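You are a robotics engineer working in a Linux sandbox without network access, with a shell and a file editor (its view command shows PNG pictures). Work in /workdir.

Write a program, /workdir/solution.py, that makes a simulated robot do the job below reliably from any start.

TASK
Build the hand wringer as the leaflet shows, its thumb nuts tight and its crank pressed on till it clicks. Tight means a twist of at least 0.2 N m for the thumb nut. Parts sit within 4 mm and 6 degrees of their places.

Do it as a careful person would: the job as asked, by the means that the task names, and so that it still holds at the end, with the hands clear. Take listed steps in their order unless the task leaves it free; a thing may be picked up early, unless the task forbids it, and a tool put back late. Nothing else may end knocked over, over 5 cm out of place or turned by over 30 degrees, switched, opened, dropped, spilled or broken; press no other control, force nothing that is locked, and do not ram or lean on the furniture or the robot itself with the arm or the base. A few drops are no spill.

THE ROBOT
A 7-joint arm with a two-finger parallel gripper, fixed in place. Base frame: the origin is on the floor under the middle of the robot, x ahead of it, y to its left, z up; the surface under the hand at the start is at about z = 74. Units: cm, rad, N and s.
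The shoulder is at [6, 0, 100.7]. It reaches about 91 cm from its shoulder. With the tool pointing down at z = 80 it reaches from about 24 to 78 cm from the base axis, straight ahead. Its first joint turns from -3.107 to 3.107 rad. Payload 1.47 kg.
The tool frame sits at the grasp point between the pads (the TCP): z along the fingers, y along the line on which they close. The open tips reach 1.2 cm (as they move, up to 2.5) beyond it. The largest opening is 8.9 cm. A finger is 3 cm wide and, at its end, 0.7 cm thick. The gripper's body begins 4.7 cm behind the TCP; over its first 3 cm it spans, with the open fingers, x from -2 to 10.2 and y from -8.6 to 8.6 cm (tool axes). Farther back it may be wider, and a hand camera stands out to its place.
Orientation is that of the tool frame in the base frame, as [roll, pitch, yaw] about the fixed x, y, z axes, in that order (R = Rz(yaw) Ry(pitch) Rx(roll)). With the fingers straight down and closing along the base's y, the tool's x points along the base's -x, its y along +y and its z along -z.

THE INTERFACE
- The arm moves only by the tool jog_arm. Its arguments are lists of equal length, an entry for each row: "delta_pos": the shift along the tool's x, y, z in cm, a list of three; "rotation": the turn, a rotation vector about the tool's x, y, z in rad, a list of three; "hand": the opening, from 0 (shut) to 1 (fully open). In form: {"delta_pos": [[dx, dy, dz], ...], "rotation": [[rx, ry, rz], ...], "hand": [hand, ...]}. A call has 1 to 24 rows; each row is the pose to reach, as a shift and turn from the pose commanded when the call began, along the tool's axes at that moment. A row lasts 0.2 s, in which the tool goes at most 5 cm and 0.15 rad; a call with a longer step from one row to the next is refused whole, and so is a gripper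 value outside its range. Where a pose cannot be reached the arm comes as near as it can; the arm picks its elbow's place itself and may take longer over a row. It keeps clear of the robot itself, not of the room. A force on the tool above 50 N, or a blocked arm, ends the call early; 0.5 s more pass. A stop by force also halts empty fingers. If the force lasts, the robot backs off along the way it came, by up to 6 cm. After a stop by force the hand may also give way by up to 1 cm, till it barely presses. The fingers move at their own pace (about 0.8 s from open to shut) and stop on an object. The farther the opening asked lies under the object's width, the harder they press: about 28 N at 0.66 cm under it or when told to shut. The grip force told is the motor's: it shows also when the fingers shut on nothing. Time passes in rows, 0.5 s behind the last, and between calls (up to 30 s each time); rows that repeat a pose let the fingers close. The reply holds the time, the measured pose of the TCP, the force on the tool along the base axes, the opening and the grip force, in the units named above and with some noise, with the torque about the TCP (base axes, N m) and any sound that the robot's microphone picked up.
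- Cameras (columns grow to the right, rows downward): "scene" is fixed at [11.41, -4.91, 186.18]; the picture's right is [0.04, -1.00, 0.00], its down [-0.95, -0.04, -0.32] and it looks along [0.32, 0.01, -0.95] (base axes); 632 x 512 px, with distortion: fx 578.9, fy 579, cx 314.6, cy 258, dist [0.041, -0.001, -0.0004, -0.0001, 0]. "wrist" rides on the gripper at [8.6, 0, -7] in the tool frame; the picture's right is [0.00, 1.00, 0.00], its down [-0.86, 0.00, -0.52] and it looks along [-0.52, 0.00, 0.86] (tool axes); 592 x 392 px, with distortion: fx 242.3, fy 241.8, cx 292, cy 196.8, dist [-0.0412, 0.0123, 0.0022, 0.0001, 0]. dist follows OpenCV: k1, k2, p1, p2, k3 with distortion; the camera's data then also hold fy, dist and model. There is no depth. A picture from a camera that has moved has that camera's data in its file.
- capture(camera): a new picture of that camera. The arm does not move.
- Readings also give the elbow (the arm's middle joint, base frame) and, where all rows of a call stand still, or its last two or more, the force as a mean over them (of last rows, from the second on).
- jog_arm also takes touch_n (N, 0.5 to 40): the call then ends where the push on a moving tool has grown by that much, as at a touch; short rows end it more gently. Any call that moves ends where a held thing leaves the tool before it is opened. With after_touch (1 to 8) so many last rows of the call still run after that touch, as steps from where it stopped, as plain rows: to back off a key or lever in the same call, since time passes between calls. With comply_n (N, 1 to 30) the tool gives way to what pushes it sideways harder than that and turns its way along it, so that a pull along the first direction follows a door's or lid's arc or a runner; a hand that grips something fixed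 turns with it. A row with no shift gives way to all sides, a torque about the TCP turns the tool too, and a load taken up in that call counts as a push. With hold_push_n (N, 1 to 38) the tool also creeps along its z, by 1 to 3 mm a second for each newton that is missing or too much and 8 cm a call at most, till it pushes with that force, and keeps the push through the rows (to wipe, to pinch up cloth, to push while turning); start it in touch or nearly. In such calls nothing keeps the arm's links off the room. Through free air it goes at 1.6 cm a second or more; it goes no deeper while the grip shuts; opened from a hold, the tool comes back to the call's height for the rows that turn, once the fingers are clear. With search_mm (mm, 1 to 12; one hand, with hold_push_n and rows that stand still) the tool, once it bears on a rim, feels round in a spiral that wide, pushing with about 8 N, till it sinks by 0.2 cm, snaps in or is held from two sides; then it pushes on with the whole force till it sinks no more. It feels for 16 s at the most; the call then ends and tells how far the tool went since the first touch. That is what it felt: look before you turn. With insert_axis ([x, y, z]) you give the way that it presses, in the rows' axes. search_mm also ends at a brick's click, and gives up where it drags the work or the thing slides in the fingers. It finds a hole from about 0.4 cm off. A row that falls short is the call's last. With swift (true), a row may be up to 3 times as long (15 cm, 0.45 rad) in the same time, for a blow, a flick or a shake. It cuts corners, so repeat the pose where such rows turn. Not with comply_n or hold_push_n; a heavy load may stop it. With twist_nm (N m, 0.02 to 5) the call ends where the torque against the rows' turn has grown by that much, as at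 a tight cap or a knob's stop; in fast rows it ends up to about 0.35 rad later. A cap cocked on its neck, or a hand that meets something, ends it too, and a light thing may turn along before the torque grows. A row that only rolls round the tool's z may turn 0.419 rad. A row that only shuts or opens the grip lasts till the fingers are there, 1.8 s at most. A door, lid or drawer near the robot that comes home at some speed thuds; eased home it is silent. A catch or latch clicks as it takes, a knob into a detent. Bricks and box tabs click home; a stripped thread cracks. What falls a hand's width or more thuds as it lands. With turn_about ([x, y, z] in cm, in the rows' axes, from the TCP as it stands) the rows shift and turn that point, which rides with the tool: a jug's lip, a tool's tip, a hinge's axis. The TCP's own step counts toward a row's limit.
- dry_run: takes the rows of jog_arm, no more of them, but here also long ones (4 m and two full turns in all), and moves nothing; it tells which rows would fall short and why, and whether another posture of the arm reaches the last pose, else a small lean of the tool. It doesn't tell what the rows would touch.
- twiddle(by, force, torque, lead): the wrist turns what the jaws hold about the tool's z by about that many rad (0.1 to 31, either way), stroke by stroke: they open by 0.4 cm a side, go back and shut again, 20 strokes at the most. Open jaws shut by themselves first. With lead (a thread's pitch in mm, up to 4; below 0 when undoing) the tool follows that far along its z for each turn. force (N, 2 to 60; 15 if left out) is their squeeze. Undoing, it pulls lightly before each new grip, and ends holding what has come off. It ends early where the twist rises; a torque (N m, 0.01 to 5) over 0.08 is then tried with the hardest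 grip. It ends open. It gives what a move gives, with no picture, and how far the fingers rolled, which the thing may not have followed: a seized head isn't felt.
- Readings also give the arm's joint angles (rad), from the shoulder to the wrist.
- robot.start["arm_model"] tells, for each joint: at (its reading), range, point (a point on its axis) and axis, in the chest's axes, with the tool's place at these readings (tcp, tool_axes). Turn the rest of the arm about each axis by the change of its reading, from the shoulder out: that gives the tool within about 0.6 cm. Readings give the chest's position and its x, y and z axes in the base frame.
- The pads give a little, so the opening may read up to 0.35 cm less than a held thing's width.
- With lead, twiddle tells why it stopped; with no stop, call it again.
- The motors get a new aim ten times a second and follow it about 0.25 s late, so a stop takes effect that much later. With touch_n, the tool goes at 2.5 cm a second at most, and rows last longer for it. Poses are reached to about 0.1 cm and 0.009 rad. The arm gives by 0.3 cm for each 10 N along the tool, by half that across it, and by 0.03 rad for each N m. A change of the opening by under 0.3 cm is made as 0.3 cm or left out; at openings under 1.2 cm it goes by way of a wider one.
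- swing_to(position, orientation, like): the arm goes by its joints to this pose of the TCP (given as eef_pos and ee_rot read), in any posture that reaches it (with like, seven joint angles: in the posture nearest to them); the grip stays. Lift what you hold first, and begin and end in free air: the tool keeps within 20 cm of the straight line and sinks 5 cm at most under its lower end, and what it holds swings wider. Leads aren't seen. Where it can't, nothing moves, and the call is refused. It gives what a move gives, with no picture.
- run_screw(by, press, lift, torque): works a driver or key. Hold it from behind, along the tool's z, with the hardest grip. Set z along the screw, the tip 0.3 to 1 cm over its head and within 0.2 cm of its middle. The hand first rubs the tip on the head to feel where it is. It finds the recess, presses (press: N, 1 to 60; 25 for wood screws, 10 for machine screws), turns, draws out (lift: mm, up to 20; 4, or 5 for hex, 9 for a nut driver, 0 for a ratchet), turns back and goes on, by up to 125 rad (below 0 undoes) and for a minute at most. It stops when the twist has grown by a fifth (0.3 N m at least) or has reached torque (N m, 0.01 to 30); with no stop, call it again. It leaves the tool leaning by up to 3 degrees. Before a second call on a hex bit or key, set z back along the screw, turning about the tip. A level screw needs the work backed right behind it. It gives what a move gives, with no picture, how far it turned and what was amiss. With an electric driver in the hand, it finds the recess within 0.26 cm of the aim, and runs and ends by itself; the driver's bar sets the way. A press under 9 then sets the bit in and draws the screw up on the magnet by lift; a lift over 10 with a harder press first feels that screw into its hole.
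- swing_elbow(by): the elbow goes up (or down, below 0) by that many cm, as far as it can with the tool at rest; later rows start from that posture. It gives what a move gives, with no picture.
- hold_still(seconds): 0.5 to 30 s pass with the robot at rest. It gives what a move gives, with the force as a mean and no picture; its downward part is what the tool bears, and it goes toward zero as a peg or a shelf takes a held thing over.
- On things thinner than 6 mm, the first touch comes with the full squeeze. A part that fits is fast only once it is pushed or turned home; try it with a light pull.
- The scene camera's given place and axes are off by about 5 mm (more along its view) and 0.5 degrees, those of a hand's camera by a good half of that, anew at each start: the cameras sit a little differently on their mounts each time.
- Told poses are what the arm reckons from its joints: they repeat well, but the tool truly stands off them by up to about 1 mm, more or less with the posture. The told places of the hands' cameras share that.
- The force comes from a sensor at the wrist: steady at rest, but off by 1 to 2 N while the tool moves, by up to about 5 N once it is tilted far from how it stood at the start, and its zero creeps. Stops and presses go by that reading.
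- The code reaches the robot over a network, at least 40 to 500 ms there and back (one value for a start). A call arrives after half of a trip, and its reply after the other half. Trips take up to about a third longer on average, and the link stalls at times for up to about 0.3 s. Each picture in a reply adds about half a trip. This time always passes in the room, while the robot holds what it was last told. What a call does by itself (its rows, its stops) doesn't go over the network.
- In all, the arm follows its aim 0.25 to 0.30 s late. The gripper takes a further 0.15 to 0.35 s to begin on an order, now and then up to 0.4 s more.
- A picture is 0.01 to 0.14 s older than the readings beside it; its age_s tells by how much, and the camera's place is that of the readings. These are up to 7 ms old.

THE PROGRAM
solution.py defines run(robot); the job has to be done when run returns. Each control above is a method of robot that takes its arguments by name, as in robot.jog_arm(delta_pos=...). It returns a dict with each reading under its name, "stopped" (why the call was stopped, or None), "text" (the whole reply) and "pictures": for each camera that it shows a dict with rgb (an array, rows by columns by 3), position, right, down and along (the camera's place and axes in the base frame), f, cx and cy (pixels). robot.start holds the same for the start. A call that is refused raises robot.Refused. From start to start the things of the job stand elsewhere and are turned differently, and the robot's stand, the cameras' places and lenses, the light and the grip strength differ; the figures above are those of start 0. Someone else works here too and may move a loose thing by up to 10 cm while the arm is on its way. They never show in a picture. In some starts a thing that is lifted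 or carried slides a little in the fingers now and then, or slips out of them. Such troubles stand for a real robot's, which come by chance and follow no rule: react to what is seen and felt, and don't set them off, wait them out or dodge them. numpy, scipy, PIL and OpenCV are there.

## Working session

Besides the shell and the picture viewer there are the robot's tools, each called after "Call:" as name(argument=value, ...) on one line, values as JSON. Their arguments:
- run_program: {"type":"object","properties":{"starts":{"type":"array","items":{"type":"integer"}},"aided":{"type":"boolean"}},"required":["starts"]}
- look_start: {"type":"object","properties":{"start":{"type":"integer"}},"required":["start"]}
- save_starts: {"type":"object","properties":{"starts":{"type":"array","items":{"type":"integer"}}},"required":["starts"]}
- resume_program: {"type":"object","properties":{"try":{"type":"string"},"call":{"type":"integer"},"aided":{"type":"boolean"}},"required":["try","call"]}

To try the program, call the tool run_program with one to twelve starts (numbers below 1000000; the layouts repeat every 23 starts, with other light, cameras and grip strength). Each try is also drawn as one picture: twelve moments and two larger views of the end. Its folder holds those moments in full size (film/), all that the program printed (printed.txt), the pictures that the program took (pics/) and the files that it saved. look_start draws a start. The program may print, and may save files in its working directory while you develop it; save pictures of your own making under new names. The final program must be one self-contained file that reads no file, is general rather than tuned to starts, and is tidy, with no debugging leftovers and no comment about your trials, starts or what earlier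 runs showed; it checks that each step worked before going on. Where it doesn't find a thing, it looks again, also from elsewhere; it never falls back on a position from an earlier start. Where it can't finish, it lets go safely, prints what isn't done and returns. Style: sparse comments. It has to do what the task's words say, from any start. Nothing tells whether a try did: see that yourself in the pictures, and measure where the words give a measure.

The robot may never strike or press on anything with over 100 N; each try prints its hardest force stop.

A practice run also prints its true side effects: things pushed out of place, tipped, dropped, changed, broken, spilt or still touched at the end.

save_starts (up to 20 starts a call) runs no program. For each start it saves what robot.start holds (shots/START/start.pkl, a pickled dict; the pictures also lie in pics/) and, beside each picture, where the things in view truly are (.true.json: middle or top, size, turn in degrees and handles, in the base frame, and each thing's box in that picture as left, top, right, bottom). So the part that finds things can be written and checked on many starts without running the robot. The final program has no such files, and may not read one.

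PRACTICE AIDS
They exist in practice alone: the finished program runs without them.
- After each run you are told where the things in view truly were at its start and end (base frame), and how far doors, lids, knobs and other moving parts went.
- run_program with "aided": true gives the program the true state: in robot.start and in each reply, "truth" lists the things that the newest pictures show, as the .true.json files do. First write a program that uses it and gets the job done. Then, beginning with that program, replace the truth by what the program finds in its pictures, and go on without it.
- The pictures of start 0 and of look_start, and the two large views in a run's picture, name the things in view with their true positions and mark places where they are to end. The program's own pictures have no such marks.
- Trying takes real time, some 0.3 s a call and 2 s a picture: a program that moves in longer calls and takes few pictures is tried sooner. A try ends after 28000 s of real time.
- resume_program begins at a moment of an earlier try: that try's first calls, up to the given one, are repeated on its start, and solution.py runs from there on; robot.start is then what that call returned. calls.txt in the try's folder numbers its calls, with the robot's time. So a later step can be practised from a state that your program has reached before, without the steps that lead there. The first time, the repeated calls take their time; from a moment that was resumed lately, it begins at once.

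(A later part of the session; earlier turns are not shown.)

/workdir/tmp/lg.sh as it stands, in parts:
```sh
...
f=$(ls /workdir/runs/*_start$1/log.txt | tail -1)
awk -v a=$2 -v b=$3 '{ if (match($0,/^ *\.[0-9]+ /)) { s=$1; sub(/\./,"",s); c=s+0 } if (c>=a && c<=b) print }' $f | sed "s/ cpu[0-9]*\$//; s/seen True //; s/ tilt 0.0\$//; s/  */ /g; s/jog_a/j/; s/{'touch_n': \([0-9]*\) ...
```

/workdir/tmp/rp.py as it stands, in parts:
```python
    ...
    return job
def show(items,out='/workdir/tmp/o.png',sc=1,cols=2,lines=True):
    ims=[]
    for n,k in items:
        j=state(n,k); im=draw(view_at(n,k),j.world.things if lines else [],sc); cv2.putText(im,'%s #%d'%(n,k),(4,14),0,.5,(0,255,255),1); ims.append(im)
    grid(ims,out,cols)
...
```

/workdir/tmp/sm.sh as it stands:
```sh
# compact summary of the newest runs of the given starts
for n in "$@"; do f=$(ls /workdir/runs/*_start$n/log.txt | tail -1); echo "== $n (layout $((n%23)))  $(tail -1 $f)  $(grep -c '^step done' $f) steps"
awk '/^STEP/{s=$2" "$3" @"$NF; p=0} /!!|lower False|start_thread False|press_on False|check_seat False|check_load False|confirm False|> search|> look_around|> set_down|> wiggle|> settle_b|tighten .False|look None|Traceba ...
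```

Call:
run_program(starts=[920011,920012,920013,920014,920015,920016,920017,920018,920019,920020,920021,920022])

```text
start 920011: the program ran to its end; ended at 2119 s after 707 calls; force stops 0; side effects: none; picture: runs/045_start920011/film.png
truly, at the start (base frame, cm): wringer bed middle [41.7, 7.1, 82.5], turned 0.0 degrees; drip pan middle [48.1, 51.8, 75.7], turned 1.0 degrees; pedestal block middle [35.0, -8.8, 77.4], turned -2.0 degrees; wooden block middle [40.5, -8.8, 76.9], turned -2.0 degrees; pressure block middle [39.3, -31.3, 75.8], turned -87.0 degrees; pedestal block middle [33.8, -20.8, 77.4], turned -110.0 degrees; wooden block middle [40.5, -21.2, 76.9], turned 2.0 degrees; pressure block middle [46.0, -21.2, 76.7], turned 2.0 degrees; drive roller middle [48.5, 38.2, 76.9], turned -89.0 degrees; idle roller middle [48.2, 45.2, 76.9], turned -89.0 degrees; wringer bridge middle [47.9, 59.8, 76.2], turned 1.0 degrees; pressure spring middle [46.0, -3.7, 76.1], turned 116.0 degrees; pressure spring middle [51.0, -21.4, 76.1], turned -158.0 degrees; pressure spring middle [47.1, -14.2, 76.1], turned 168.0 degrees; pressure spring middle [57.1, -32.0, 75.2], turned 5.0 degrees; thumb nut middle [55.4, -4.0, 75.7], turned -134.0 degrees
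truly, at the end (base frame, cm): wringer bed middle [41.7, 7.1, 82.5], turned 0.0 degrees; drip pan middle [41.8, 7.1, 76.9], turned 0.0 degrees; pedestal block middle [53.3, 7.1, 78.6], turned 0.0 degrees; wooden block middle [53.3, 7.1, 83.1], turned -180.0 degrees; pressure block middle [53.3, 7.1, 87.0], turned -180.0 degrees; pedestal block middle [30.2, 7.1, 78.6], turned 0.0 degrees; wooden block middle [30.2, 7.1, 83.1], turned 0.0 degrees; pressure block middle [30.2, 7.1, 87.0], turned 0.0 degrees; drive roller middle [43.3, 7.1, 81.1], turned -90.0 degrees; idle roller middle [41.7, 7.1, 85.2], turned -90.0 degrees; wringer bridge middle [41.6, 7.2, 90.7], turned 0.0 degrees; pressure spring middle [53.3, 4.2, 88.2], turned -106.0 degrees; pressure spring middle [30.2, 10.1, 88.2], turned -148.0 degrees; pressure spring middle [53.3, 10.1, 88.2], turned 150.0 degrees; pressure spring middle [30.2, 4.1, 88.2], turned 180.0 degrees; thumb nut middle [30.2, 10.1, 91.0], turned -161.0 degrees

start 920012: the program ran to its end; ended at 2262 s after 719 calls; force stops 0; side effects: none; picture: runs/045_start920012/film.png
truly, at the start (base frame, cm): wringer bed middle [39.4, 46.8, 82.5], turned -132.0 degrees; drip pan middle [13.4, 74.7, 75.7], turned 47.0 degrees; pedestal block middle [48.6, 22.1, 77.4], turned 43.0 degrees; wooden block middle [65.1, 7.7, 76.6], turned -5.0 degrees; pressure block middle [56.4, 29.9, 76.7], turned 43.0 degrees; pedestal block middle [57.4, 13.3, 77.4], turned 47.0 degrees; wooden block middle [61.3, 17.2, 76.9], turned 47.0 degrees; pressure block middle [65.2, 19.2, 76.7], turned 47.0 degrees; drive roller middle [23.5, 65.6, 76.9], turned -43.0 degrees; idle roller middle [18.2, 70.2, 76.9], turned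 -43.0 degrees; wringer bridge middle [7.5, 80.2, 76.2], turned 47.0 degrees; pressure spring middle [51.9, 12.5, 74.7], turned 140.0 degrees; pressure spring middle [57.9, 22.9, 76.1], turned 138.0 degrees; pressure spring middle [66.1, 29.9, 76.1], turned -56.0 degrees; pressure spring middle [81.1, 23.1, 75.2], turned -7.0 degrees; thumb nut middle [42.1, 27.8, 74.8], turned 173.0 degrees
truly, at the end (base frame, cm): wringer bed middle [39.4, 46.8, 82.5], turned -132.0 degrees; drip pan middle [39.4, 46.8, 76.9], turned 49.0 degrees; pedestal block middle [31.8, 38.1, 78.6], turned -131.0 degrees; wooden block middle [47.1, 55.4, 83.1], turned -131.0 degrees; pressure block middle [47.1, 55.4, 87.0], turned -131.0 degrees; pedestal block middle [47.1, 55.4, 78.6], turned -131.0 degrees; wooden block middle [31.7, 38.2, 83.1], turned -132.0 degrees; pressure block middle [31.7, 38.2, 87.0], turned -132.0 degrees; drive roller middle [38.4, 45.5, 81.1], turned 138.0 degrees; idle roller middle [39.4, 46.7, 85.2], turned -42.0 degrees; wringer bridge middle [39.5, 46.8, 90.7], turned 49.0 degrees; pressure spring middle [49.2, 53.5, 88.2], turned -98.0 degrees; pressure spring middle [34.1, 36.2, 88.2], turned 112.0 degrees; thumb nut middle [49.3, 53.4, 91.0], turned -116.0 degrees; thumb nut middle [34.0, 36.2, 91.0], turned -164.0 degrees; thumb nut middle [44.8, 57.4, 91.0], turned -79.0 degrees

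start 920013: the program ran to its end; ended at 1943 s after 631 calls; force stops 0; side effects: none; picture: runs/045_start920013/film.png
truly, at the start (base frame, cm): wringer bed middle [38.3, 40.7, 82.5], turned -107.0 degrees; drip pan middle [12.4, 68.7, 75.7], turned 44.0 degrees; pedestal block middle [48.6, 15.0, 77.4], turned 43.0 degrees; wooden block middle [52.5, 18.9, 76.9], turned 43.0 degrees; pressure block middle [56.4, 22.8, 76.7], turned 43.0 degrees; pedestal block middle [57.4, 6.2, 77.4], turned 47.0 degrees; wooden block middle [61.3, 10.1, 76.9], turned 47.0 degrees; pressure block middle [65.2, 14.0, 76.7], turned 47.0 degrees; drive roller middle [22.0, 59.0, 76.9], turned -46.0 degrees; idle roller middle [17.0, 63.9, 76.9], turned -46.0 degrees; wringer bridge middle [6.8, 74.4, 76.2], turned 44.0 degrees; pressure spring middle [59.1, 32.5, 76.1], turned 141.0 degrees; pressure spring middle [64.8, 21.4, 76.1], turned 121.0 degrees; pressure spring middle [76.4, 23.5, 76.1], turned 25.0 degrees; pressure spring middle [77.3, 13.2, 75.2], turned -108.0 degrees; thumb nut middle [44.6, 23.9, 74.8], turned -171.0 degrees
truly, at the end (base frame, cm): wringer bed middle [38.3, 40.7, 82.5], turned -107.0 degrees; drip pan middle [38.2, 40.9, 76.9], turned 73.0 degrees; pedestal block middle [34.8, 29.8, 78.6], turned 73.0 degrees; wooden block middle [41.7, 51.8, 83.1], turned 73.0 degrees; pressure block middle [34.9, 29.7, 87.0], turned 73.0 degrees; pedestal block middle [41.7, 51.8, 78.6], turned 73.0 degrees; wooden block middle [34.8, 29.7, 83.1], turned 73.0 degrees; pressure block middle [41.8, 51.8, 87.0], turned 73.0 degrees; drive roller middle [38.7, 42.2, 81.1], turned -17.0 degrees; idle roller middle [38.3, 40.7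, 85.2], turned -17.0 degrees; wringer bridge middle [38.4, 40.8, 90.7], turned 73.0 degrees; pressure spring middle [32.1, 30.7, 88.2], turned 32.0 degrees; pressure spring middle [44.6, 50.9, 88.2], turned 59.0 degrees; pressure spring middle [38.8, 52.7, 88.2], turned 142.0 degrees; pressure spring middle [37.8, 28.9, 88.2], turned -66.0 degrees; thumb nut middle [37.7, 28.9, 91.0], turned -121.0 degrees

start 920014: the program ran to its end; ended at 2102 s after 702 calls; force stops 0; side effects: none; picture: runs/045_start920014/film.png
truly, at the start (base frame, cm): wringer bed middle [40.8, 45.1, 82.5], turned -130.0 degrees; drip pan middle [15.9, 70.8, 75.7], turned 45.0 degrees; pedestal block middle [52.2, 18.5, 77.4], turned 43.0 degrees; wooden block middle [56.1, 22.4, 76.9], turned 43.0 degrees; pressure block middle [60.0, 26.3, 76.7], turned 43.0 degrees; pedestal block middle [61.0, 9.8, 77.4], turned 47.0 degrees; wooden block middle [63.3, 15.8, 76.9], turned -112.0 degrees; pressure block middle [68.7, 17.5, 76.7], turned 47.0 degrees; drive roller middle [25.7, 61.4, 76.9], turned -45.0 degrees; idle roller middle [20.6, 66.2, 76.9], turned -45.0 degrees; wringer bridge middle [10.2, 76.4, 76.2], turned 45.0 degrees; pressure spring middle [56.4, 33.5, 75.2], turned -166.0 degrees; pressure spring middle [72.7, 23.6, 76.1], turned 134.0 degrees; pressure spring middle [70.6, 21.2, 76.1], turned -33.0 degrees; pressure spring middle [77.9, 13.8, 75.2], turned 163.0 degrees; thumb nut middle [60.3, 39.8, 74.8], turned -100.0 degrees
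truly, at the end (base frame, cm): wringer bed middle [40.8, 45.1, 82.5], turned -130.0 degrees; drip pan middle [40.9, 45.2, 76.9], turned 50.0 degrees; pedestal block middle [33.4, 36.4, 78.6], turned -130.0 degrees; wooden block middle [48.3, 53.9, 83.1], turned -130.0 degrees; pressure block middle [48.3, 53.8, 87.0], turned -130.0 degrees; pedestal block middle [48.3, 53.8, 78.6], turned -130.0 degrees; wooden block middle [33.3, 36.3, 83.1], turned 50.0 degrees; pressure block middle [33.4, 36.2, 87.0], turned 50.0 degrees; drive roller middle [39.9, 43.9, 81.1], turned 139.0 degrees; idle roller middle [40.9, 45.1, 85.2], turned -40.0 degrees; wringer bridge middle [40.9, 45.1, 90.7], turned 50.0 degrees; pressure spring middle [35.7, 34.4, 88.2], turned -13.0 degrees; pressure spring middle [31.1, 38.2, 88.2], turned -56.0 degrees; pressure spring middle [50.6, 51.9, 88.2], turned 33.0 degrees; thumb nut middle [35.6, 34.4, 91.0], turned -36.0 degrees; thumb nut middle [45.9, 55.8, 91.0], turned -19.0 degrees

start 920015: the program ran to its end; ended at 2113 s after 721 calls; force stops 0; side effects: none; picture: runs/045_start920015/film.png
truly, at the start (base frame, cm): wringer bed middle [47.5, -0.4, 82.5], turned 0.0 degrees; drip pan middle [46.8, 38.8, 75.7], turned -4.0 degrees; pedestal block middle [32.8, -26.3, 77.4], turned -138.0 degrees; wooden block middle [40.5, -23.8, 76.9], turned -2.0 degrees; pressure block middle [47.9, -46.7, 75.8], turned 83.0 degrees; pedestal block middle [35.0, -36.2, 77.4], turned 2.0 degrees; wooden block middle [40.5, -36.2, 76.9], turned 2.0 degrees; pressure block middle [46.0, -36.2, 76.7], turned 2.0 degrees; drive roller middle [46.1, 25.3, 76.9], turned -94.0 degrees; idle roller middle [46.4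, 32.3, 76.9], turned -94.0 degrees; wringer bridge middle [47.3, 46.8, 76.2], turned -4.0 degrees; pressure spring middle [45.6, -22.7, 76.1], turned 165.0 degrees; pressure spring middle [54.8, -27.5, 76.1], turned 173.0 degrees; pressure spring middle [58.2, -37.5, 76.1], turned 130.0 degrees; pressure spring middle [57.1, -45.8, 75.2], turned -155.0 degrees; thumb nut middle [53.8, -14.5, 74.8], turned 154.0 degrees
truly, at the end (base frame, cm): wringer bed middle [47.5, -0.4, 82.5], turned 0.0 degrees; drip pan middle [47.6, -0.4, 76.9], turned 0.0 degrees; pedestal block middle [59.1, -0.4, 78.6], turned 1.0 degrees; wooden block middle [36.0, -0.4, 83.1], turned -179.0 degrees; pressure block middle [36.1, -0.5, 87.0], turned -179.0 degrees; pedestal block middle [36.0, -0.5, 78.6], turned -180.0 degrees; wooden block middle [59.1, -0.3, 83.1], turned -180.0 degrees; pressure block middle [59.1, -0.4, 87.0], turned -180.0 degrees; drive roller middle [46.0, -0.4, 81.1], turned 90.0 degrees; idle roller middle [47.6, -0.4, 85.2], turned -90.0 degrees; wringer bridge middle [47.5, -0.4, 90.7], turned 0.0 degrees; pressure spring middle [36.1, 2.6, 88.2], turned -158.0 degrees; pressure spring middle [36.1, -3.5, 88.2], turned 129.0 degrees; pressure spring middle [59.1, 2.6, 88.2], turned 179.0 degrees; pressure spring middle [59.1, -3.4, 88.2], turned -73.0 degrees; thumb nut middle [36.0, 2.5, 91.0], turned 40.0 degrees

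start 920016: the program ran to its end; ended at 1955 s after 635 calls; force stops 0; side effects: none; picture: runs/045_start920016/film.png
truly, at the start (base frame, cm): wringer bed middle [34.9, 44.3, 82.5], turned 79.0 degrees; drip pan middle [11.0, 70.1, 75.7], turned 46.0 degrees; pedestal block middle [45.1, 18.5, 77.4], turned 43.0 degrees; wooden block middle [49.0, 22.4, 76.9], turned 43.0 degrees; pressure block middle [74.8, 18.0, 76.4], turned -118.0 degrees; pedestal block middle [53.9, 9.8, 77.4], turned 47.0 degrees; wooden block middle [57.8, 13.7, 76.9], turned 47.0 degrees; pressure block middle [61.7, 17.5, 76.7], turned 47.0 degrees; drive roller middle [20.9, 60.6, 76.9], turned -44.0 degrees; idle roller middle [15.8, 65.4, 76.9], turned -44.0 degrees; wringer bridge middle [5.3, 75.7, 76.2], turned 46.0 degrees; pressure spring middle [46.5, 10.3, 75.2], turned -7.0 degrees; pressure spring middle [57.7, 22.5, 76.1], turned 36.0 degrees; pressure spring middle [66.1, 27.1, 76.1], turned 164.0 degrees; pressure spring middle [71.9, 13.2, 75.2], turned 78.0 degrees; thumb nut middle [38.7, 23.9, 74.8], turned 13.0 degrees
truly, at the end (base frame, cm): wringer bed middle [34.9, 44.3, 82.5], turned 79.0 degrees; drip pan middle [34.9, 44.3, 76.9], turned 78.0 degrees; pedestal block middle [32.6, 33.0, 78.6], turned -102.0 degrees; wooden block middle [37.2, 55.6, 83.1], turned 79.0 degrees; pressure block middle [37.2, 55.6, 87.0], turned -101.0 degrees; pedestal block middle [37.2, 55.5, 78.6], turned 78.0 degrees; wooden block middle [32.6, 32.9, 83.1], turned 79.0 degrees; pressure block middle [32.6, 32.9, 87.0], turned 79.0 degrees; drive roller middle [35.2, 45.7, 81.1], turned -12.0 degrees; idle roller middle [35.0, 44.4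, 85.2], turned -11.0 degrees; wringer bridge middle [34.9, 44.3, 90.7], turned 78.0 degrees; pressure spring middle [35.6, 32.4, 88.2], turned 105.0 degrees; pressure spring middle [34.3, 56.2, 88.2], turned 9.0 degrees; pressure spring middle [40.0, 55.0, 88.2], turned -177.0 degrees; pressure spring middle [29.7, 33.6, 88.2], turned -118.0 degrees; thumb nut middle [35.6, 32.4, 91.0], turned -22.0 degrees

start 920017: the program ran to its end; ended at 1864 s after 653 calls; force stops 0; side effects: none; picture: runs/045_start920017/film.png
truly, at the start (base frame, cm): wringer bed middle [37.1, 37.9, 82.5], turned 56.0 degrees; pedestal block middle [45.1, 11.5, 77.4], turned 43.0 degrees; wooden block middle [49.0, 15.4, 76.9], turned 43.0 degrees; pressure block middle [52.9, 19.2, 76.7], turned 43.0 degrees; pedestal block middle [53.9, 2.7, 77.4], turned 47.0 degrees; wooden block middle [57.8, 6.6, 76.9], turned 47.0 degrees; pressure block middle [61.7, 10.5, 76.7], turned 47.0 degrees; drive roller middle [18.7, 53.5, 76.9], turned -48.0 degrees; idle roller middle [14.0, 58.7, 76.9], turned -48.0 degrees; pressure spring middle [43.4, 18.7, 76.1], turned 52.0 degrees; pressure spring middle [58.9, 21.0, 76.1], turned -45.0 degrees; pressure spring middle [63.0, 16.9, 76.1], turned -45.0 degrees; pressure spring middle [78.6, 14.8, 74.7], turned -121.0 degrees; thumb nut middle [55.1, 28.6, 75.7], turned -84.0 degrees; thumb nut middle [62.6, 24.8, 75.7], turned -45.0 degrees; thumb nut middle [66.7, 20.7, 75.7], turned -45.0 degrees
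truly, at the end (base frame, cm): wringer bed middle [37.1, 37.9, 82.5], turned 56.0 degrees; drip pan middle [37.1, 37.8, 76.9], turned 56.0 degrees; pedestal block middle [43.6, 47.4, 78.6], turned -124.0 degrees; wooden block middle [43.6, 47.5, 83.1], turned -124.0 degrees; pressure block middle [30.7, 28.3, 87.0], turned 56.0 degrees; pedestal block middle [30.8, 28.4, 78.6], turned -124.0 degrees; wooden block middle [30.7, 28.3, 83.1], turned -124.0 degrees; pressure block middle [43.6, 47.5, 87.0], turned -124.0 degrees; drive roller middle [36.3, 36.6, 81.1], turned 146.0 degrees; idle roller middle [37.2, 37.9, 85.2], turned -34.0 degrees; wringer bridge middle [37.2, 37.9, 90.7], turned 56.0 degrees; pressure spring middle [41.1, 49.0, 88.2], turned -8.0 degrees; pressure spring middle [28.3, 30.0, 88.2], turned -48.0 degrees; pressure spring middle [46.1, 45.8, 88.2], turned 117.0 degrees; pressure spring middle [33.2, 26.6, 88.2], turned -34.0 degrees; thumb nut middle [28.3, 30.0, 91.0], turned -152.0 degrees

start 920018: the program ran to its end; ended at 1864 s after 645 calls; force stops 0; side effects: none; picture: runs/045_start920018/film.png
truly, at the start (base frame, cm): wringer bed middle [49.5, 0.4, 82.5], turned 112.0 degrees; drip pan middle [49.0, 37.5, 75.7], turned 0.0 degrees; pedestal block middle [35.0, -23.8, 77.4], turned -2.0 degrees; wooden block middle [52.9, -47.0, 76.0], turned -134.0 degrees; pressure block middle [46.0, -23.8, 76.7], turned -2.0 degrees; pedestal block middle [35.0, -36.2, 77.4], turned 2.0 degrees; wooden block middle [40.5, -36.2, 76.9], turned 2.0 degrees; pressure block middle [46.0, -36.2, 76.7], turned 2.0 degrees; drive roller middle [49.1, 23.9, 76.9], turned -90.0 degrees; idle roller middle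 [49.0, 30.9, 76.9], turned -90.0 degrees; wringer bridge middle [49.0, 45.5, 76.2], turned 0.0 degrees; pressure spring middle [30.4, -30.6, 75.2], turned -99.0 degrees; pressure spring middle [51.5, -26.8, 76.1], turned -90.0 degrees; pressure spring middle [51.5, -32.6, 76.1], turned -90.0 degrees; pressure spring middle [41.9, -25.0, 76.1], turned 161.0 degrees; thumb nut middle [33.0, -15.4, 74.8], turned 68.0 degrees
truly, at the end (base frame, cm): wringer bed middle [49.5, 0.4, 82.5], turned 112.0 degrees; drip pan middle [49.7, 0.5, 76.9], turned -68.0 degrees; pedestal block middle [45.3, 11.2, 78.6], turned 111.0 degrees; wooden block middle [45.4, 11.1, 83.1], turned -69.0 degrees; pressure block middle [45.3, 11.2, 87.0], turned -68.0 degrees; pedestal block middle [53.7, -10.2, 78.6], turned 111.0 degrees; wooden block middle [53.7, -10.3, 83.1], turned 111.0 degrees; pressure block middle [53.8, -10.3, 87.0], turned 111.0 degrees; drive roller middle [50.1, -1.0, 81.1], turned -159.0 degrees; idle roller middle [49.5, 0.5, 85.2], turned -159.0 degrees; wringer bridge middle [49.6, 0.4, 90.7], turned -69.0 degrees; pressure spring middle [42.6, 10.0, 88.2], turned -87.0 degrees; pressure spring middle [51.0, -11.4, 88.2], turned 21.0 degrees; pressure spring middle [48.0, 12.2, 88.2], turned 22.0 degrees; pressure spring middle [56.5, -9.2, 88.2], turned -134.0 degrees; thumb nut middle [56.5, -9.2, 91.0], turned 63.0 degrees

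start 920019: the program ran to its end; ended at 2019 s after 680 calls; force stops 0; side effects: none; picture: runs/045_start920019/film.png
truly, at the start (base frame, cm): wringer bed middle [29.1, 49.9, 82.5], turned -119.0 degrees; drip pan middle [8.7, 73.8, 75.7], turned 45.0 degrees; pedestal block middle [41.6, 22.1, 77.4], turned 43.0 degrees; wooden block middle [45.5, 26.0, 76.9], turned 43.0 degrees; pressure block middle [49.4, 29.8, 76.7], turned 43.0 degrees; pedestal block middle [50.3, 13.3, 77.4], turned 47.0 degrees; wooden block middle [54.2, 17.2, 76.9], turned 47.0 degrees; pressure block middle [58.1, 21.1, 76.7], turned 47.0 degrees; drive roller middle [18.3, 64.3, 76.9], turned -45.0 degrees; idle roller middle [13.3, 69.1, 76.9], turned -45.0 degrees; wringer bridge middle [3.1, 79.5, 76.2], turned 45.0 degrees; pressure spring middle [50.0, 43.1, 75.2], turned 169.0 degrees; pressure spring middle [69.1, 31.3, 76.1], turned -6.0 degrees; pressure spring middle [60.9, 25.1, 76.1], turned 102.0 degrees; pressure spring middle [54.4, 32.3, 76.1], turned -36.0 degrees; thumb nut middle [39.4, 32.0, 74.8], turned -48.0 degrees
truly, at the end (base frame, cm): wringer bed middle [29.1, 49.9, 82.5], turned -119.0 degrees; drip pan middle [29.1, 50.0, 76.9], turned -119.0 degrees; pedestal block middle [34.7, 60.0, 78.6], turned -119.0 degrees; wooden block middle [23.5, 39.8, 83.1], turned -119.0 degrees; pressure block middle [34.7, 60.0, 87.0], turned -119.0 degrees; pedestal block middle [23.4, 39.8, 78.6], turned -119.0 degrees; wooden block middle [34.7, 60.1, 83.1], turned -119.0 degrees; pressure block middle [23.5, 39.8, 87.0], turned -119.0 degrees; drive roller middle [28.3, 48.5, 81.1], turned 151.0 degrees; idle roller middle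 [29.1, 49.9, 85.2], turned -29.0 degrees; wringer bridge middle [29.1, 49.9, 90.7], turned 61.0 degrees; pressure spring middle [32.1, 61.4, 88.2], turned -111.0 degrees; pressure spring middle [21.0, 41.3, 88.2], turned 163.0 degrees; thumb nut middle [32.0, 61.4, 91.0], turned 137.0 degrees; thumb nut middle [20.9, 41.3, 91.0], turned -8.0 degrees; thumb nut middle [37.3, 58.5, 91.0], turned -46.0 degrees

start 920020: the program ran to its end; ended at 2357 s after 775 calls; force stops 0; side effects: none; picture: runs/045_start920020/film.png
truly, at the start (base frame, cm): wringer bed middle [40.5, 38.9, 82.5], turned 18.0 degrees; drip pan middle [16.3, 63.7, 75.7], turned 48.0 degrees; pedestal block middle [78.4, 5.2, 76.5], turned -80.0 degrees; wooden block middle [50.4, 10.3, 76.9], turned 60.0 degrees; pressure block middle [60.0, 19.2, 76.7], turned 43.0 degrees; pedestal block middle [61.0, 2.7, 77.4], turned 47.0 degrees; wooden block middle [64.8, 6.6, 76.9], turned 47.0 degrees; pressure block middle [68.7, 10.5, 76.7], turned 47.0 degrees; drive roller middle [26.6, 54.8, 76.9], turned -42.0 degrees; idle roller middle [21.3, 59.3, 76.9], turned -42.0 degrees; wringer bridge middle [10.3, 69.0, 76.2], turned 48.0 degrees; pressure spring middle [54.9, 17.5, 76.1], turned 63.0 degrees; pressure spring middle [72.1, 12.1, 76.1], turned -109.0 degrees; pressure spring middle [80.0, 22.1, 76.1], turned -80.0 degrees; pressure spring middle [77.6, 11.9, 76.1], turned -136.0 degrees; thumb nut middle [57.2, 29.4, 74.8], turned 49.0 degrees
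truly, at the end (base frame, cm): wringer bed middle [40.5, 38.9, 82.5], turned 18.0 degrees; drip pan middle [40.5, 39.1, 76.9], turned 18.0 degrees; pedestal block middle [51.5, 42.6, 78.6], turned 18.0 degrees; wooden block middle [29.5, 35.4, 83.1], turned -162.0 degrees; pressure block middle [51.5, 42.6, 87.0], turned -162.0 degrees; pedestal block middle [29.6, 35.4, 78.6], turned -162.0 degrees; wooden block middle [51.5, 42.6, 83.1], turned -162.0 degrees; pressure block middle [29.5, 35.4, 87.0], turned -162.0 degrees; drive roller middle [39.1, 38.5, 81.1], turned 108.0 degrees; idle roller middle [40.4, 39.0, 85.2], turned -72.0 degrees; wringer bridge middle [40.5, 39.0, 90.7], turned 18.0 degrees; pressure spring middle [52.4, 39.8, 88.2], turned -157.0 degrees; pressure spring middle [28.7, 38.2, 88.2], turned -24.0 degrees; pressure spring middle [30.6, 32.5, 88.2], turned -1.0 degrees; pressure spring middle [50.5, 45.4, 88.2], turned -44.0 degrees; thumb nut middle [28.6, 38.2, 91.0], turned 84.0 degrees

start 920021: the program ran to its end; ended at 1824 s after 658 calls; force stops 0; side effects: none; picture: runs/045_start920021/film.png
truly, at the start (base frame, cm): wringer bed middle [38.1, 38.1, 82.5], turned -134.0 degrees; drip pan middle [14.9, 67.2, 75.7], turned 43.0 degrees; pedestal block middle [48.6, 15.0, 77.4], turned 43.0 degrees; wooden block middle [53.5, 16.9, 76.9], turned -147.0 degrees; pressure block middle [56.4, 22.8, 76.7], turned 43.0 degrees; pedestal block middle [74.6, 21.2, 77.4], turned 155.0 degrees; wooden block middle [61.3, 10.1, 76.9], turned 47.0 degrees; pressure block middle [65.2, 14.0, 76.7], turned 47.0 degrees; drive roller middle [24.2, 57.3, 76.9], turned -47.0 degrees; idle roller middle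 [19.4, 62.3, 76.9], turned -47.0 degrees; wringer bridge middle [9.5, 73.1, 76.2], turned 43.0 degrees; pressure spring middle [54.9, 1.8, 75.2], turned 176.0 degrees; pressure spring middle [68.5, 16.3, 76.1], turned -87.0 degrees; pressure spring middle [63.4, 25.8, 76.1], turned 88.0 degrees; pressure spring middle [75.2, 10.5, 75.2], turned 90.0 degrees; thumb nut middle [52.6, 32.1, 74.8], turned 142.0 degrees
truly, at the end (base frame, cm): wringer bed middle [38.1, 38.1, 82.5], turned -134.0 degrees; drip pan middle [38.1, 38.2, 76.9], turned 46.0 degrees; pedestal block middle [30.1, 29.8, 78.6], turned -133.0 degrees; wooden block middle [30.1, 29.9, 83.1], turned 46.0 degrees; pressure block middle [46.1, 46.5, 87.0], turned -134.0 degrees; pedestal block middle [46.1, 46.5, 78.6], turned 46.0 degrees; wooden block middle [46.0, 46.5, 83.1], turned -134.0 degrees; pressure block middle [30.0, 29.8, 87.0], turned -134.0 degrees; drive roller middle [37.1, 37.1, 81.1], turned 136.0 degrees; idle roller middle [38.1, 38.2, 85.2], turned -44.0 degrees; wringer bridge middle [38.1, 38.3, 90.7], turned 46.0 degrees; pressure spring middle [32.3, 27.8, 88.2], turned -90.0 degrees; pressure spring middle [48.2, 44.4, 88.2], turned 78.0 degrees; pressure spring middle [28.0, 31.9, 88.2], turned -16.0 degrees; pressure spring middle [43.9, 48.6, 88.2], turned -100.0 degrees; thumb nut middle [32.3, 27.8, 91.0], turned 29.0 degrees

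start 920022: the program ran to its end; ended at 1843 s after 644 calls; force stops 0; side effects: none; picture: runs/045_start920022/film.png
truly, at the start (base frame, cm): wringer bed middle [33.7, 37.7, 82.5], turned -179.0 degrees; drip pan middle [9.0, 64.9, 75.7], turned 44.0 degrees; pedestal block middle [45.1, 11.5, 77.4], turned 43.0 degrees; wooden block middle [49.0, 15.4, 76.9], turned 43.0 degrees; pressure block middle [52.9, 19.2, 76.7], turned 43.0 degrees; pedestal block middle [53.9, 2.7, 77.4], turned 47.0 degrees; wooden block middle [56.4, 5.6, 76.9], turned 44.0 degrees; pressure block middle [61.7, 10.5, 76.7], turned 47.0 degrees; drive roller middle [18.6, 55.3, 76.9], turned -46.0 degrees; idle roller middle [13.6, 60.2, 76.9], turned -46.0 degrees; wringer bridge middle [3.4, 70.6, 76.2], turned 44.0 degrees; pressure spring middle [43.7, 22.8, 75.2], turned 179.0 degrees; pressure spring middle [59.6, 17.8, 76.1], turned 109.0 degrees; pressure spring middle [73.0, 20.6, 76.1], turned 127.0 degrees; pressure spring middle [70.2, 4.1, 75.2], turned 24.0 degrees; thumb nut middle [52.1, 27.2, 75.7], turned 54.0 degrees
truly, at the end (base frame, cm): wringer bed middle [33.7, 37.7, 82.5], turned -179.0 degrees; drip pan middle [33.8, 37.8, 76.9], turned 1.0 degrees; pedestal block middle [22.3, 37.6, 78.6], turned -179.0 degrees; wooden block middle [45.3, 37.8, 83.1], turned -179.0 degrees; pressure block middle [22.2, 37.6, 87.0], turned -179.0 degrees; pedestal block middle [45.3, 37.8, 78.6], turned -179.0 degrees; wooden block middle [22.1, 37.6, 83.1], turned -179.0 degrees; pressure block middle [45.3, 37.8, 87.0], turned -179.0 degrees; drive roller middle [35.4, 37.7, 81.1], turned -89.0 degrees; idle roller middle [33.8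, 37.6, 85.2], turned -89.0 degrees; wringer bridge middle [33.8, 37.7, 90.7], turned 1.0 degrees; pressure spring middle [22.3, 34.6, 88.2], turned -59.0 degrees; pressure spring middle [45.3, 34.8, 88.2], turned -175.0 degrees; pressure spring middle [45.2, 40.7, 88.2], turned -113.0 degrees; pressure spring middle [22.2, 40.5, 88.2], turned 80.0 degrees; thumb nut middle [22.2, 34.5, 91.0], turned -10.0 degrees
```

```bash
cd /workdir; bash tmp/sm.sh 920011 920012 920013 920014 920015 920016 920017 920018 920019 920020 920021 920022 | grep -v '> set_down' | sed 's/np.float64//g' | cut -c1-120 | awk '/^ [a-z]/{h=$0; next} /^   /{if(h){print h; h=""}} {print}' | head -120
for n in 9200{11..22}; do f=runs/045_start$n/log.txt; echo $n tight: $(grep -c 'tighten (True' $f) loose: $(grep -c 'tighten (False' $f) click: $(grep -c 'press_on True' $f) $(cat runs/045_start$n/printed.txt | head -2); done
```

```text
== 920011 (layout 11)  END real 3915 cpu 191 rss 234  19 steps
 pedestal block @57
    check_load False s0.18 d[0. 0. 0.] a[0. 0. 0.] 
    !! mount Trouble the pedestal block has slid in the fingers
    check_load False s0.17 d[0. 0. 0.] a[0. 0. 0.] 
 pressure block @247
    !! mount Lost the pressure block slipped out of the fingers
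    > look_around pressure block
 bridge [ @424
    > wiggle
== 920012 (layout 12)  END real 4100 cpu 237 rss 234  19 steps
 spring [11.5 @331
    > wiggle
    > wiggle
    > wiggle
== 920013 (layout 13)  END real 3704 cpu 209 rss 253  19 steps
 spring [11.5 @334
    confirm False seen True s0.01 d[-0.02 0.02 0.01] a[ 0. -0.01 -0. ] 
    !! pick Trouble the spring has been moved
    look None
 bridge [ @371
    > wiggle
    > wiggle
== 920014 (layout 14)  END real 3854 cpu 238 rss 241  19 steps
== 920015 (layout 15)  END real 3976 cpu 204 rss 250  19 steps
 wooden block @152
    !! mount Lost the wooden block slipped out of the fingers
    > look_around wooden block
 pressure block @276
    > wiggle
    > wiggle
    > wiggle
    > wiggle
 spring [11.5 @339
    > wiggle
 crank [15.1 @626
    !! mount Trouble the crank has slid in the fingers
== 920016 (layout 16)  END real 3960 cpu 195 rss 241  19 steps
 pressure block @232
    !! pick Lost the pressure block slipped out of the fingers
    > look_around pressure block
 bridge [ @380
    > wiggle
    > wiggle
== 920017 (layout 17)  END real 3505 cpu 185 rss 250  19 steps
 wooden block @128
    confirm False seen True s0.01 d[-0.09 0.04 0.1 ] a[ 0.13 0.1 -0.25] 
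    !! pick Trouble the wooden block has been moved
 wooden block @161
    look None
== 920018 (layout 18)  END real 3653 cpu 177 rss 244  19 steps
 wooden block @131
    > wiggle
    > wiggle
    > wiggle
    > wiggle
 thumb nut @506
    !! pick Trouble the thumb nut was not gripped
    look None
== 920019 (layout 19)  END real 3743 cpu 193 rss 235  19 steps
 drip pan @20
    look None
    !! mount Trouble the drip pan has slid in the fingers
 drive roller @166
    > wiggle
== 920020 (layout 20)  END real 4174 cpu 286 rss 284  19 steps
 pressure block @228
    .243 swing t586 [59.73, 21.87, 100.97] F [0.2, 2.4, 0.8] [-0.21, 0.05, -0.03] w 0.0 thud the held thing left the too
    !! mount Lost the pressure block slipped out of the fingers
    > look_around pressure block
 thumb nut @469
    !! set_down Lost the thumb nut slipped out of the fingers
    > look_around thumb nut
 thumb nut @525
    tighten (False, 0.0) left [0.02 0.03 0.7 ]
    check_seat False seen True s0.00 d[-0.07 -0.06 1.02] a[ 0.09 0.05 -0. ] 
    !! mount Lost the thumb nut slipped out of the fingers
    > look_around thumb nut
    look None
 crank [15.1 @678
    !! pick Lost the crank slipped out of the fingers
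    > look_around crank
== 920021 (layout 21)  END real 3686 cpu 204 rss 256  19 steps
 bridge [ @357
    > wiggle
    > wiggle
== 920022 (layout 22)  END real 3488 cpu 181 rss 270  19 steps
 thumb nut @436
    !! start_thread Lost the thumb nut slipped out of the fingers
    > look_around thumb nut
 thumb nut @514
    !! pick Trouble the thumb nut was not gripped
    look None
920011 tight: 8 loose: 0 click: 1
920012 tight: 8 loose: 0 click: 1
920013 tight: 8 loose: 0 click: 1
920014 tight: 8 loose: 0 click: 1
920015 tight: 8 loose: 0 click: 1
920016 tight: 8 loose: 0 click: 1
920017 tight: 8 loose: 0 click: 1
920018 tight: 8 loose: 0 click: 1
920019 tight: 8 loose: 0 click: 1
920020 tight: 8 loose: 1 click: 1
920021 tight: 8 loose: 0 click: 1
920022 tight: 8 loose: 0 click: 1
```

```bash
cd /workdir; ls runs/045_start920011/film | tail -4; cat > tmp/ends.py <<'EOF'
import sys,glob,cv2,numpy as np
ims=[]
for d in sorted(glob.glob('/workdir/runs/%s_start*'%sys.argv[1])):
    f=sorted(glob.glob(d+'/film/*.png'))[-1]; im=cv2.imread(f); H,W=im.shape[:2]
    hsv=cv2.cvtColor(im,cv2.COLOR_BGR2HSV); m=((hsv[...,0]>55)&(hsv[...,0]<90)&(hsv[...,1]>70)&(hsv[...,2]>35)).astype(np.uint8)
    n,lab,st,c=cv2.connectedComponentsWithStats(cv2.dilate(m,np.ones((3,3)))); k=1+np.argmax(st[1:,4]); cx,cy=c[k]
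    s=int(W*0.36); p=cv2.getRectSubPix(im,(s,s),(float(cx),float(cy-s*0.15))); p=cv2.resize(p,(330,330),interpolation=cv2.INTER_CUBIC)
    cv2.putText(p,d.split('start')[-1],(4,16),0,.55,(0,255,255),1); ims.append(p)
while len(ims)%4: ims.append(0*ims[0])
cv2.imwrite('/workdir/tmp/o.png',np.vstack([np.hstack(ims[i:i+4]) for i in range(0,len(ims),4)]))
EOF
python3 tmp/ends.py 045
```

```text
08_1163s.png
09_1419s.png
10_1882s.png
11_2119s.png
```

View /workdir/tmp/o.png

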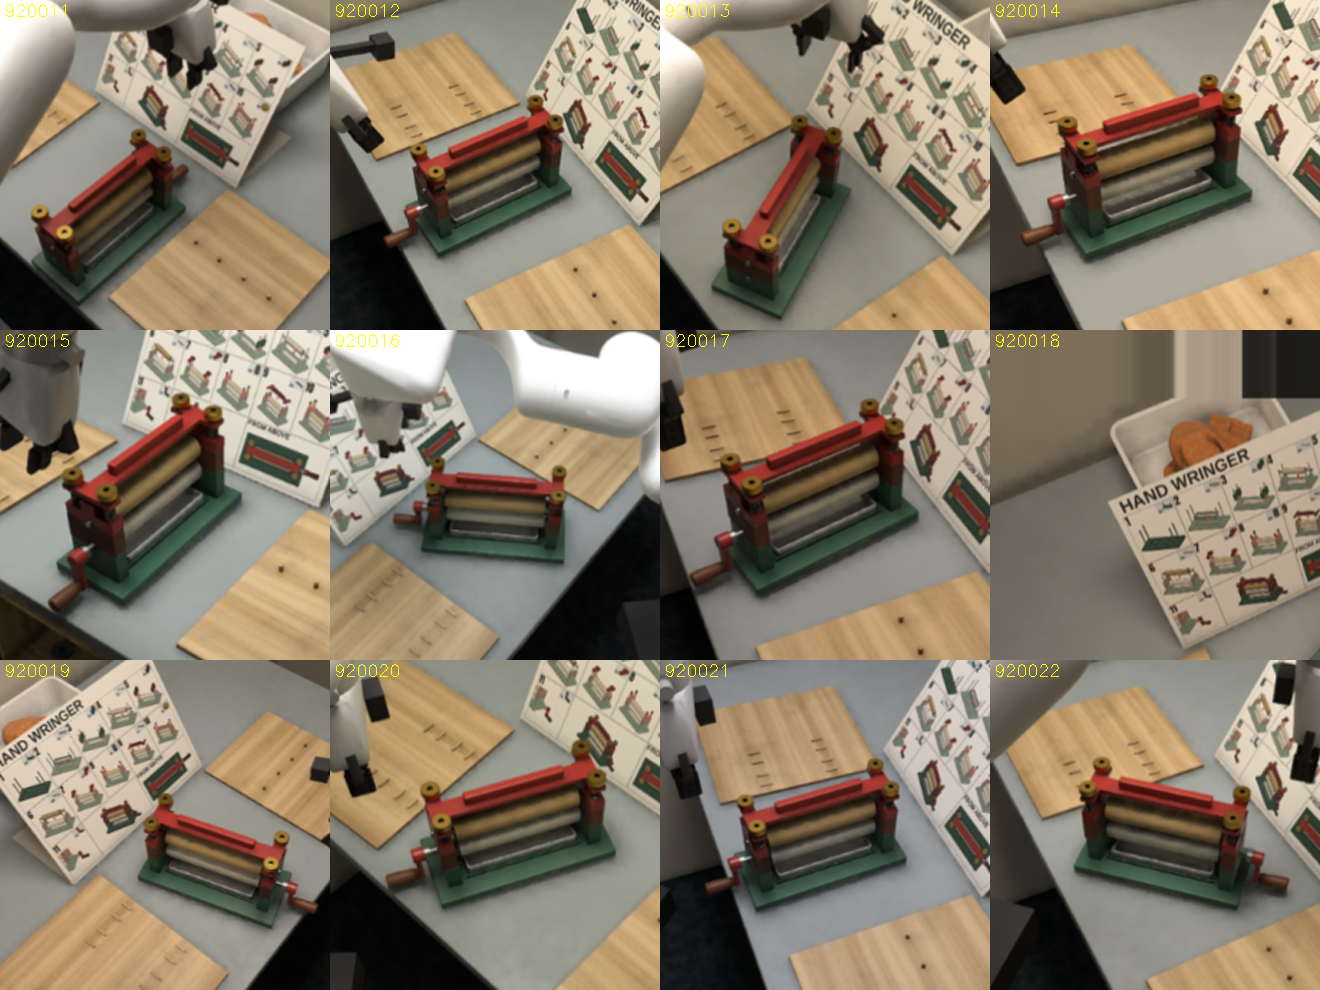

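```bash
cd /workdir; python3 - <<'EOF'
import cv2,numpy as np
ims=[cv2.imread('runs/045_start%d/film.png'%n)[600:] for n in (920013,920018)]
cv2.imwrite('tmp/o.png',np.vstack(ims))
EOF
awk '/^STEP/{p=($0 ~ "call 525$")} p' runs/045_start920020/log.txt | sed 's/ cpu[0-9]*$//; s/np.float64//g' | cut -c1-210 | sed -n '1,62p' | grep -v 'swing\|snap #' | tail -36
```

```text
  .539 jog_a 3 [0. 0. 0.]  t1685 [57.24, 29.47, 77.11] F [0.63, 0.26, -0.47] [-0.03, 0.13, -0.01] w 2.64  
  memorise d[0.02 0.01 0.02] a[0.03 0.68 0.  ] 
  .541 jog_a 4 [ 0.01 -0.02 -5.  ]  t1687 [57.25, 29.45, 82.06] F [0.1, 0.3, -1.2] [-0.05, 0.02, -0.01] w 2.64  
 > mount
  .542 jog_a 8 [  0.05  -0.07 -18.  ]  t1690 [57.24, 29.44, 100.08] F [0.6, 0.2, -1.6] [-0.03, 0.09, 0.0] w 2.64  
  .544 jog_a 1 [ 0.03 -0.    2.48]  t1693 [28.57, 38.12, 97.62] F [0.7, -0.1, -1.3] [0.02, 0.11, 0.0] w 2.64  
  .545 jog_a 1 [ 0.03 -0.    2.48] {'touch_n': 12} t1695 [28.52, 38.2, 95.09] F [0.7, 0.3, -1.1] [-0.04, 0.11, -0.01] w 2.64  
  check_load True s0.76 d[ 0.04 -0.   -0.06] a[ 0.01  0.16 -0.  ] 
  track_bed False seen False s0.00 d[-0.    0.08 -0.  ] a[ 0.    0.   -0.04]
  > find_bed ()
   .547 jog_a 2 [-0.02  4.   -1.67] {'touch_n': 12} t1698 [29.79, 34.33, 96.8] F [0.7, 0.2, -1.5] [-0.04, 0.11, -0.01] w 2.64  
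   .548 jog_a 4 [-0.04  8.   -3.33]  t1700 [32.36, 26.78, 100.14] F [0.7, 0.1, -1.1] [-0.02, 0.1, -0.01] w 2.64  
   track_bed False seen False s0.00 d[ 0.    0.01 -0.  ] a[ 0.   -0.    0.02]
   track_bed True seen True s0.68 d[ 0.01 -0.02 -0.01] a[-0.   -0.    0.01]
  find_bed []
  .552 jog_a 4 [0.02 8.02 3.38]  t1706 [27.21, 41.95, 96.73] F [0.7, -0.1, -1.3] [0.03, 0.11, 0.0] w 2.64  
  .553 jog_a 2 [0.01 4.01 1.69] {'touch_n': 12} t1709 [28.48, 38.11, 95.11] F [0.5, 0.3, -1.3] [-0.04, 0.08, 0.0] w 2.64  
  check_load True s0.76 d[-0.    0.    0.01] a[-0.    0.09 -0.  ] 
  track_bed False seen False s0.00 d[-0.01  0.08  0.  ] a[ 0.    0.   -0.07]
  > to [28.5  38.13 93.22]
   .555 jog_a 3 [ 0.02 -0.    0.59] {'touch_n': 5} t1711 [28.46, 38.14, 94.45] F [0.66, 0.03, -1.11] [0.01, 0.13, 0.0] w 2.64  
   .556 jog_a 17 [ 0.02 -0.    1.  ] {'touch_n': 3} t1714 [28.49, 38.19, 94.27] F [0.3, -0.3, -0.2] [0.02, 0.09, 0.0] w 2.64  row 9: TOUCH; the commanded pose now lies on the row's line, as far along as the too
   .557 jog_a 15 [0.01 0.   0.03]  t1718 [28.5, 38.16, 94.3] F [0.7, 0.4, -0.5] [0.0, 0.07, -0.01] w 2.64  
   .558 jog_a 5 [ 0.  -0.   0.2] {'touch_n': 3} t1720 [28.5, 38.15, 94.3] F [0.8, 0.0, -0.3] [0.0, 0.13, 0.0] w 2.64  row 5: TOUCH; the commanded pose now lies on the row's line, as far along as the tool got
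  start_thread True left [-0.    0.02  1.08]
  .559 jog_a 3 [0. 0. 0.]  t1721 [28.5, 38.16, 94.3] F [0.62, 0.04, -0.76] [0.0, 0.11, 0.0] w 3.96  
   .560 jog_a 13 [0.01 0.   0.18]  t1725 [28.48, 38.18, 94.04] F [-0.6, -0.2, -1.1] [-0.05, 0.13, -0.05] w 3.96  
   .561 twidd   {'by': 31, 'torque': 0.28, 'lead': 1.25} t1728 [28.51, 38.17, 94.07] F [0.65, 0.08, -0.6] [0.0, 0.09, -0.01] w 0.0  the jaws are shut, and hold nothing ('fingers rolled', 0.0) ('strokes', 0)
   .562 jog_a 2 [-0.   -0.   -0.05] {'touch_n': 5} t1729 [28.51, 38.17, 94.07] F [0.7, 0.1, -0.5] [-0.01, 0.11, -0.01] w 0.0  
   .563 twidd   {'by': 31, 'torque': 0.28, 'lead': 1.25} t1732 [28.51, 38.17, 94.07] F [0.69, 0.09, -0.63] [-0.01, 0.12, -0.01] w 0.0  the jaws are shut, and hold nothing ('fingers rolled', 0.0) ('strokes', 0)
   .564 jog_a 2 [-0.   -0.   -0.05] {'touch_n': 5} t1733 [28.5, 38.15, 94.21] F [0.6, -0.3, -0.7] [0.05, 0.09, -0.01] w 0.0  
   .565 twidd   {'by': 31, 'torque': 0.28, 'lead': 1.25} t1735 [28.5, 38.15, 94.2] F [0.61, -0.09, -0.72] [0.03, 0.1, -0.01] w 0.0  the jaws are shut, and hold nothing ('fingers rolled', 0.0) ('strokes', 0)
   .566 jog_a 2 [0.   0.   0.08] {'touch_n': 5} t1737 [28.51, 38.15, 94.08] F [0.8, -0.3, -0.9] [0.04, 0.13, -0.01] w 0.0  
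   .567 twidd   {'by': 31, 'torque': 0.28, 'lead': 1.25} t1739 [28.52, 38.16, 94.09] F [0.66, -0.18, -0.88] [0.03, 0.09, 0.0] w 0.0  the jaws are shut, and hold nothing ('fingers rolled', 0.0) ('strokes', 0)
   .568 jog_a 2 [-0.   -0.   -0.03] {'touch_n': 5} t1740 [28.52, 38.16, 94.09] F [0.7, -0.3, -0.9] [0.04, 0.11, 0.0] w 0.0  
  tighten (False, 0.0) left [0.02 0.03 0.7 ]
```

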